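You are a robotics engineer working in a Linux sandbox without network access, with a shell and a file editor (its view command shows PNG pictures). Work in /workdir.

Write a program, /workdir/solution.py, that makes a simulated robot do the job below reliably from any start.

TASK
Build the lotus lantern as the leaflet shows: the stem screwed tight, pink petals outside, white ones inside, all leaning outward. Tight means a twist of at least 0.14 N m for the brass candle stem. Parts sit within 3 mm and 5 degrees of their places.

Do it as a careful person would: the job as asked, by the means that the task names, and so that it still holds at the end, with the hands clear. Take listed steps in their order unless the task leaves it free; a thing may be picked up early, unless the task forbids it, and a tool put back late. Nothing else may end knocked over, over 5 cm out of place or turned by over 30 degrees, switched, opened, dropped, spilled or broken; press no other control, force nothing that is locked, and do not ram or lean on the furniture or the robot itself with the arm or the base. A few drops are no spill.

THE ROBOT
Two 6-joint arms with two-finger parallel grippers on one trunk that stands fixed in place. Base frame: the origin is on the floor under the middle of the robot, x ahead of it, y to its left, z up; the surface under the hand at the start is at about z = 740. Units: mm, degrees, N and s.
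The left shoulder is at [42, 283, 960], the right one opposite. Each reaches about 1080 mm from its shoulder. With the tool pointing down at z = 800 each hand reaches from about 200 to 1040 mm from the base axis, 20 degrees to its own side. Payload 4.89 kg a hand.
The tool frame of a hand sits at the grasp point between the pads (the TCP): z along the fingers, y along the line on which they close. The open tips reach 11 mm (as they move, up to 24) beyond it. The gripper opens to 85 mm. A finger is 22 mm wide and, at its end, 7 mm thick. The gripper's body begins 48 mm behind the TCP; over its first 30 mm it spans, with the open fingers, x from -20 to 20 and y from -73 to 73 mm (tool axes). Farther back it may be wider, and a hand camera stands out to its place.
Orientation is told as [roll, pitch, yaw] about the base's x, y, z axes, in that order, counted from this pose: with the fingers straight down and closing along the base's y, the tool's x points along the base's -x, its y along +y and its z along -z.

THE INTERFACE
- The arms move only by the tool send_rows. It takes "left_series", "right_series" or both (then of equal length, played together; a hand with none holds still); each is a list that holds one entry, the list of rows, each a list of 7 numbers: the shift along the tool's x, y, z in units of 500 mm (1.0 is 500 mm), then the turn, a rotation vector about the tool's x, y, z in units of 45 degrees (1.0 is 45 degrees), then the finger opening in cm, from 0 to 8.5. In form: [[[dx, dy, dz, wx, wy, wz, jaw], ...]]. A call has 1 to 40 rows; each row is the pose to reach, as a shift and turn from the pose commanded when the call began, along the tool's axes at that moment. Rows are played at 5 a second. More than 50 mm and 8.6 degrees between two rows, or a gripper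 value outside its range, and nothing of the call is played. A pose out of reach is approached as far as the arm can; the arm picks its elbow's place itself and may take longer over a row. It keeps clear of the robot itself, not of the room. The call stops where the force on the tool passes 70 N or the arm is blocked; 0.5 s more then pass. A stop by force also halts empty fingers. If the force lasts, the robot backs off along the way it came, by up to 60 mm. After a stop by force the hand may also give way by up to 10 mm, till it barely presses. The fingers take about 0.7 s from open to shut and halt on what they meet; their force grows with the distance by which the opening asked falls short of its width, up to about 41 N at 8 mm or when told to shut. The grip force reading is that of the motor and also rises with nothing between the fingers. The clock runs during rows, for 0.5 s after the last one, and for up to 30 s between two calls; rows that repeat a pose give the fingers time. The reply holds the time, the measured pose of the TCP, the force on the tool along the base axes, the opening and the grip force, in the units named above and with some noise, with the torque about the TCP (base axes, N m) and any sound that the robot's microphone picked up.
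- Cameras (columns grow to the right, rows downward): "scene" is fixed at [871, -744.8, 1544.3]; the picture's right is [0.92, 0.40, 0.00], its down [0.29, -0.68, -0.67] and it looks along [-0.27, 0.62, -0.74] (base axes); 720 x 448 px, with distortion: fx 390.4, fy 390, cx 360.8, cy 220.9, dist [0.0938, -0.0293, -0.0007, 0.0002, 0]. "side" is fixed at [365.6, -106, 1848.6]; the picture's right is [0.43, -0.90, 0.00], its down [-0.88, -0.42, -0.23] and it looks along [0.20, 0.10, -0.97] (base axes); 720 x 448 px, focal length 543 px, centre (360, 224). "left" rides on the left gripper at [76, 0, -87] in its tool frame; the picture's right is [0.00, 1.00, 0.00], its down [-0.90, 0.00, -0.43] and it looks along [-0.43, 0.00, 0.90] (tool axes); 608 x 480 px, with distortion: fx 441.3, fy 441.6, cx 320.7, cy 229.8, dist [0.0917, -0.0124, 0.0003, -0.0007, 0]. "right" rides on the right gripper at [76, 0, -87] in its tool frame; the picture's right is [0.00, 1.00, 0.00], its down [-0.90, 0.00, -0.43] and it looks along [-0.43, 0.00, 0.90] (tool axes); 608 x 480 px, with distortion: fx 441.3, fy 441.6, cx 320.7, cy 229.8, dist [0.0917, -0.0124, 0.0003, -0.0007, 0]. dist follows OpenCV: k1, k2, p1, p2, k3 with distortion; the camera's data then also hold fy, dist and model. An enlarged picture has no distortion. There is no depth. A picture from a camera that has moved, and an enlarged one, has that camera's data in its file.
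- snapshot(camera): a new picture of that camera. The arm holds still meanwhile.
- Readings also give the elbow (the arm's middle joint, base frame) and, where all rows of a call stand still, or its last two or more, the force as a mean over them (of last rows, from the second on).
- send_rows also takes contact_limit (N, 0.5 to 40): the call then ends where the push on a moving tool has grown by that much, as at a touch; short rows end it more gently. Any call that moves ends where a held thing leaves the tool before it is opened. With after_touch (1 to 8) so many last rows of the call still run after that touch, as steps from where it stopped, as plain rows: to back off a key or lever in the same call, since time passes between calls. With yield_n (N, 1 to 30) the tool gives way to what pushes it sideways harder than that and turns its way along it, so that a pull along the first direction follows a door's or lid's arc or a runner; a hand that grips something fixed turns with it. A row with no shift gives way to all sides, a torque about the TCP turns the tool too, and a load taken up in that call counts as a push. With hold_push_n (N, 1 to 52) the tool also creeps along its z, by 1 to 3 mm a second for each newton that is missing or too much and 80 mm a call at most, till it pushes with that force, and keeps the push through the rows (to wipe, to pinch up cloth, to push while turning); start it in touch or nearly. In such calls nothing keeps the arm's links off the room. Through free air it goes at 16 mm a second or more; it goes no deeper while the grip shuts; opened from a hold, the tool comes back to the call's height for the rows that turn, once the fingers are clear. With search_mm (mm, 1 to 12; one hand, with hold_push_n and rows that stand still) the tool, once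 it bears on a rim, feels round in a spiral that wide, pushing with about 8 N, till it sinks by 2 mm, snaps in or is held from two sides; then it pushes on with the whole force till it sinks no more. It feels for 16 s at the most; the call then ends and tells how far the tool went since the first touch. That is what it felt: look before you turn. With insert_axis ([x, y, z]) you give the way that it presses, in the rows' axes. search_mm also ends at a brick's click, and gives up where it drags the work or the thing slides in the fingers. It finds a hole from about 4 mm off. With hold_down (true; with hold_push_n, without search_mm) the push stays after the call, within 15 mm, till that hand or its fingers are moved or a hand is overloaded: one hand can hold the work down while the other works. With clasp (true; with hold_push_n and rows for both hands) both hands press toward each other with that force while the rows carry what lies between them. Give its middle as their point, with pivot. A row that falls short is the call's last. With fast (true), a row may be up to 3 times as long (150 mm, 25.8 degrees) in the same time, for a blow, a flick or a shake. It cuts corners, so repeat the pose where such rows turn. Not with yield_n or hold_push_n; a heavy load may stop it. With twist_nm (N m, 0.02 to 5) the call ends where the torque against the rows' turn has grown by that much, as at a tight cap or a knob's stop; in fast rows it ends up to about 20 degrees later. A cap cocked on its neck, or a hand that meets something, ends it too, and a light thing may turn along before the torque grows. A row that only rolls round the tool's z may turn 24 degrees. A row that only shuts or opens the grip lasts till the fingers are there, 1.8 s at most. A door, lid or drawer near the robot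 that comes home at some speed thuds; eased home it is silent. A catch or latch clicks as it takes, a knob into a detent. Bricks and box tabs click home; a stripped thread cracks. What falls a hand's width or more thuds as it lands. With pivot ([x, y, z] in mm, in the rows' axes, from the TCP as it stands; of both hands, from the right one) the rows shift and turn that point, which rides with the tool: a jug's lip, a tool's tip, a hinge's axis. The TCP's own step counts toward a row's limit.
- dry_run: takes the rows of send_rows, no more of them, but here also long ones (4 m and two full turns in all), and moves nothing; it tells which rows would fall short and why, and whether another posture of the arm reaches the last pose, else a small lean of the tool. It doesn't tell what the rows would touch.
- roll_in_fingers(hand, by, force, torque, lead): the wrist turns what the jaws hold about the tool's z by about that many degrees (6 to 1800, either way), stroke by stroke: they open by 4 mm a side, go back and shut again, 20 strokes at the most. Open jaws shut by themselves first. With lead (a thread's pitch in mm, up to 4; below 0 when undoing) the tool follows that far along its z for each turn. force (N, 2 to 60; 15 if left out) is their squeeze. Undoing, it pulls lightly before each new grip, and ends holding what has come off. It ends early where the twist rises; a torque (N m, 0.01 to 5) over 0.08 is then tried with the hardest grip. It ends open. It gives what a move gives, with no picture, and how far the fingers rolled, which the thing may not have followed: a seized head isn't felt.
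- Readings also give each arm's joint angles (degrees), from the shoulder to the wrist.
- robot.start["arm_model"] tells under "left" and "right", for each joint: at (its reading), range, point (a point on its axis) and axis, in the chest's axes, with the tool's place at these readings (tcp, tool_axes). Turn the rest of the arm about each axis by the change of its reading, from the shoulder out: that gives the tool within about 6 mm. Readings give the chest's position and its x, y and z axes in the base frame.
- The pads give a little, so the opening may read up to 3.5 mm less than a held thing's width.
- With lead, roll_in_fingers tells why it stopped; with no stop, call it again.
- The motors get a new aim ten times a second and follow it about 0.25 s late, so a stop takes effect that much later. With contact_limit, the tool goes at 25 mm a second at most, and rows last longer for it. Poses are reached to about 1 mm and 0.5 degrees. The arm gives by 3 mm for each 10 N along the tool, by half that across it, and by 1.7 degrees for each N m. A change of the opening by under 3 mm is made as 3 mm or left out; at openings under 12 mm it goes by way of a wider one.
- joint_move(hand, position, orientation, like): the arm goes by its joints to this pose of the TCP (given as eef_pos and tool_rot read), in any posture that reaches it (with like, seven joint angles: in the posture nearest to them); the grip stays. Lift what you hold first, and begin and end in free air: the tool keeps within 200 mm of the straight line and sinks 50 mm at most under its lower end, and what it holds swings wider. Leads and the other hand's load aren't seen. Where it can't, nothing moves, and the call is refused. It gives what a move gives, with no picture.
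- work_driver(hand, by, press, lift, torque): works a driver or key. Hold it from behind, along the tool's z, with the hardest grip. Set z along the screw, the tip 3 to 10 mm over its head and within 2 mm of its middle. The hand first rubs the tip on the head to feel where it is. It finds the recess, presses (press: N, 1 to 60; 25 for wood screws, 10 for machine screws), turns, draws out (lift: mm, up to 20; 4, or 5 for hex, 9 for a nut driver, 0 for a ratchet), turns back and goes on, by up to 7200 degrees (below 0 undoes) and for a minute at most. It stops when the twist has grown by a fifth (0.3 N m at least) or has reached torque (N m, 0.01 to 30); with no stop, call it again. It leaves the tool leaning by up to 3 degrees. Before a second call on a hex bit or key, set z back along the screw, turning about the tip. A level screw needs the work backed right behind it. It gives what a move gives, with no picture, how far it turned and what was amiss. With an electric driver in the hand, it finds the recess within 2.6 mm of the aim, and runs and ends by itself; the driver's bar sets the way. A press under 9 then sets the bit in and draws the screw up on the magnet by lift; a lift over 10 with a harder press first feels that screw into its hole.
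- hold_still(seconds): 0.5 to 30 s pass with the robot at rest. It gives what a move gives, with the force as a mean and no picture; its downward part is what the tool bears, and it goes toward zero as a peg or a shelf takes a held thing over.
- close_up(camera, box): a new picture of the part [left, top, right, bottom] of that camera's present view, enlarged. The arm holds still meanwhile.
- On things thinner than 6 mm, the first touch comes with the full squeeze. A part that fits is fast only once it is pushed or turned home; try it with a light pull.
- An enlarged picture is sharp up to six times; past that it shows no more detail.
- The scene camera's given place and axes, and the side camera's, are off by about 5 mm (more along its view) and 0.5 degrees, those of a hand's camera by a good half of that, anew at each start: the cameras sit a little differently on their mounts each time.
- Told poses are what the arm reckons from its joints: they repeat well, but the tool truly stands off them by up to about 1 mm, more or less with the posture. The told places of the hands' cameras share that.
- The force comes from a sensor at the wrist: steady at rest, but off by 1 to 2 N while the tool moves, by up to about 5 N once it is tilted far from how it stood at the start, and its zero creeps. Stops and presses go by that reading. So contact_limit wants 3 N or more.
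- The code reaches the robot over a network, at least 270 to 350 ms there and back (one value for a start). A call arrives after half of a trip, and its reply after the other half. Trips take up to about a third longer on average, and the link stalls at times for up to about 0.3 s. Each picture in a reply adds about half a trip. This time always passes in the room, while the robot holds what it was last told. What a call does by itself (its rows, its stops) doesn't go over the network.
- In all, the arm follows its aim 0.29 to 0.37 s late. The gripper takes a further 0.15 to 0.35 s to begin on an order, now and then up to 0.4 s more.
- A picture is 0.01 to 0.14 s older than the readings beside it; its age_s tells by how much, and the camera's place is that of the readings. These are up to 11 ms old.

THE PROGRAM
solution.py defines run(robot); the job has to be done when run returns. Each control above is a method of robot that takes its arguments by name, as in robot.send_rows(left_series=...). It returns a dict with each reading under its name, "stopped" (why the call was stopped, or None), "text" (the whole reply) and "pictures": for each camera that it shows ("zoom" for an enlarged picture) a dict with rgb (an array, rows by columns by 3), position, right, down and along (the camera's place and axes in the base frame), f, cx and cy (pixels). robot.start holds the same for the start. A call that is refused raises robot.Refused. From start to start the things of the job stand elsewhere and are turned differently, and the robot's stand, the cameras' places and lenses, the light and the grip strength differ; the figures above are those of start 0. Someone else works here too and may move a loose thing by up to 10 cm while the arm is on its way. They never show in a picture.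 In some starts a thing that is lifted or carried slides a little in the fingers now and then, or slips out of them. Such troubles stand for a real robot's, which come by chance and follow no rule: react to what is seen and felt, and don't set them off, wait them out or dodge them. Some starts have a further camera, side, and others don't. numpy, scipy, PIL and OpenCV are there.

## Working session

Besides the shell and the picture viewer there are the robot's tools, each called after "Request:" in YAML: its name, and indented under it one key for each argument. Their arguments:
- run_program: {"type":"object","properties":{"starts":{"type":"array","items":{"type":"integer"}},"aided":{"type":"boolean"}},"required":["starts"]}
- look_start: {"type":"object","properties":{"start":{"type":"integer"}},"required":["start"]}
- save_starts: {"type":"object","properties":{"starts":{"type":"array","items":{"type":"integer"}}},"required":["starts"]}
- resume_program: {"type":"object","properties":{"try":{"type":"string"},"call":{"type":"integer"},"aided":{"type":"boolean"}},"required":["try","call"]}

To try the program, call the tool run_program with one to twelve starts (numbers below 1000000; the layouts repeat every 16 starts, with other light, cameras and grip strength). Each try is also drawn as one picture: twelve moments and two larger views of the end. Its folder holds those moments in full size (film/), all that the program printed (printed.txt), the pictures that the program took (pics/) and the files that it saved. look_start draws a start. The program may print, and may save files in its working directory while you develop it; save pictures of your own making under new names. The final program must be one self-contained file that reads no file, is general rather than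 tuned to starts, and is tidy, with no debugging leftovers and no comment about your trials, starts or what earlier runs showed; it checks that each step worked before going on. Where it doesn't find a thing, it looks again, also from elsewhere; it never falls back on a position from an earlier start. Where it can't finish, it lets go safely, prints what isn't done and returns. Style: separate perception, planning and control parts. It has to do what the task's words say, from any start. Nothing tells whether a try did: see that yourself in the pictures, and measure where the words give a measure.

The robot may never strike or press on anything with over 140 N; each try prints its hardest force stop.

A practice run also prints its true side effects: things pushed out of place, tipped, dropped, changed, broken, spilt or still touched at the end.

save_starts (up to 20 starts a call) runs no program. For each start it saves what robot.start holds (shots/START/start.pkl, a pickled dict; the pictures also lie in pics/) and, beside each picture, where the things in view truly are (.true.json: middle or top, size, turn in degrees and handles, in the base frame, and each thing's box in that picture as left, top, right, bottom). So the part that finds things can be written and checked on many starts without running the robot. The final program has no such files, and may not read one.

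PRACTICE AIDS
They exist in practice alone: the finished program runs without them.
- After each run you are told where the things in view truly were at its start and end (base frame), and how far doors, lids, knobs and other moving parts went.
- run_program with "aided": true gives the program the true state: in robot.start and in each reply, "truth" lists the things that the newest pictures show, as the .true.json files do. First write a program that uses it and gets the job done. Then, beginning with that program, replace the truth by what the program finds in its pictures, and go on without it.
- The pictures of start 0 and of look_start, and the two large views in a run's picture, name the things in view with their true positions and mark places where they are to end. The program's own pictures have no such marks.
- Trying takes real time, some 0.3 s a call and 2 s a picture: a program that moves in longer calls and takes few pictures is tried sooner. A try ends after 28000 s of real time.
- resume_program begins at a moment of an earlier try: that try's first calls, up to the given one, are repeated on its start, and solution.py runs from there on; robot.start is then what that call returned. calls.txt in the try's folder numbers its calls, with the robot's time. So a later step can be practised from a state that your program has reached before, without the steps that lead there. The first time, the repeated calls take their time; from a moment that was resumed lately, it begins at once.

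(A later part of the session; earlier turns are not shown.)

View /tmp/ends031b.png

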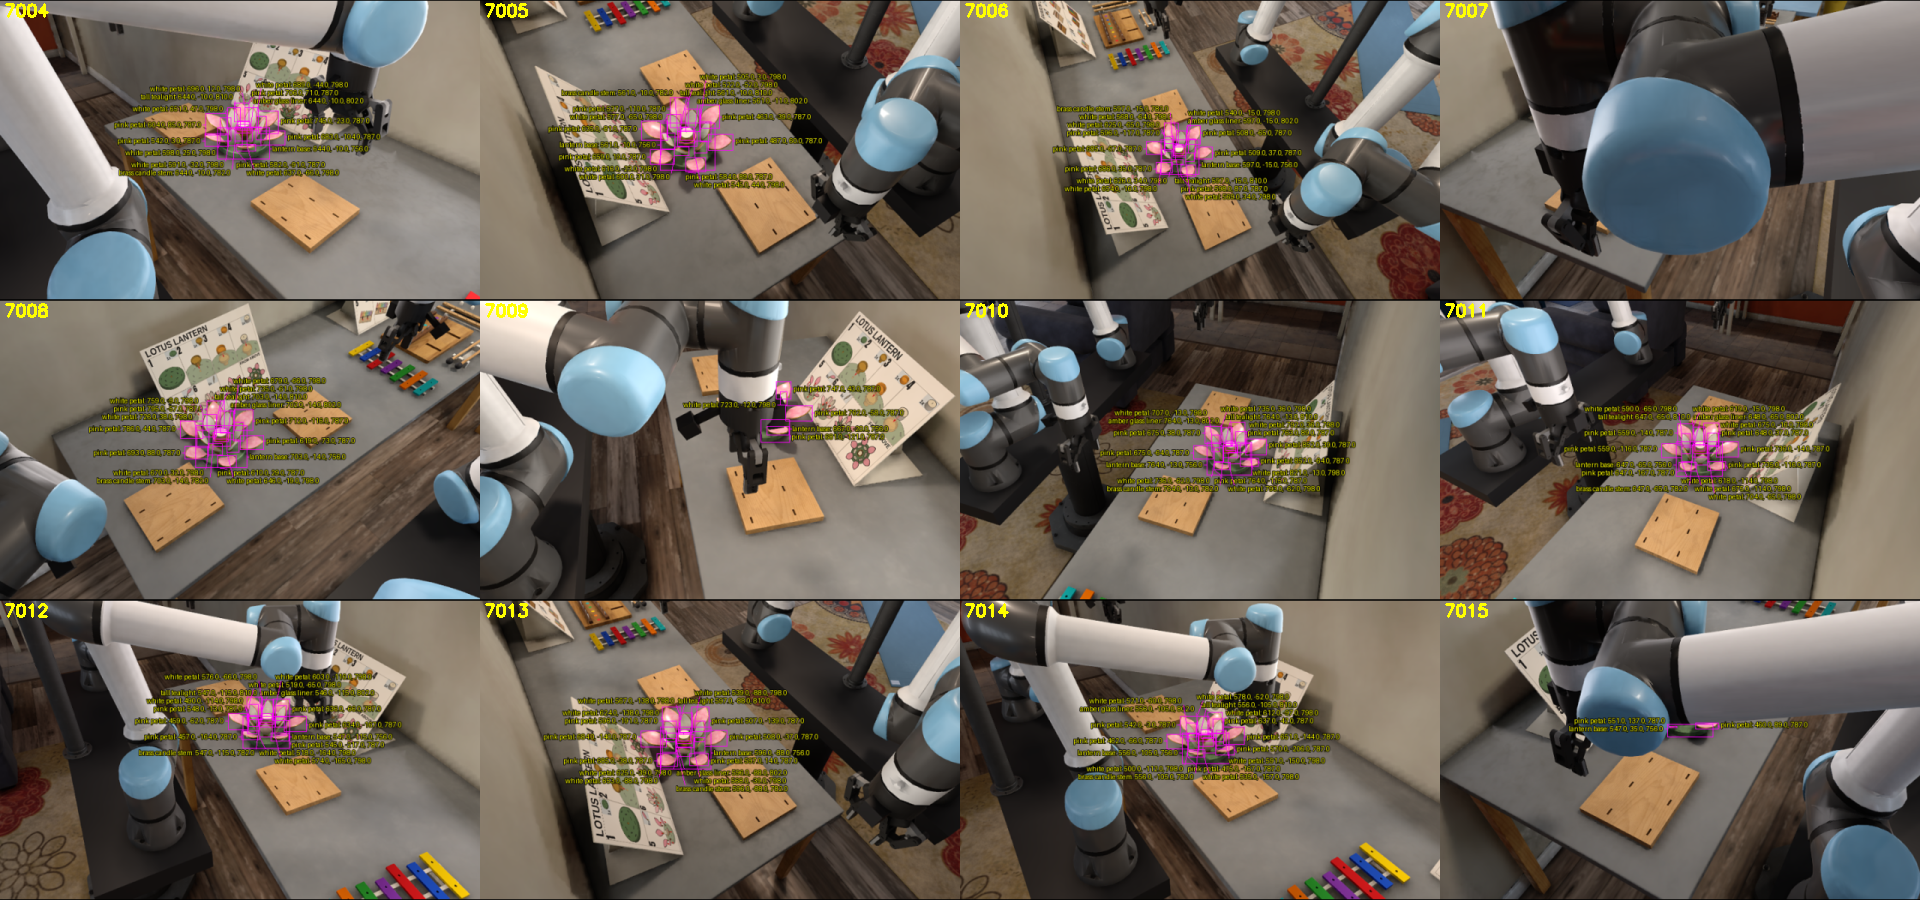

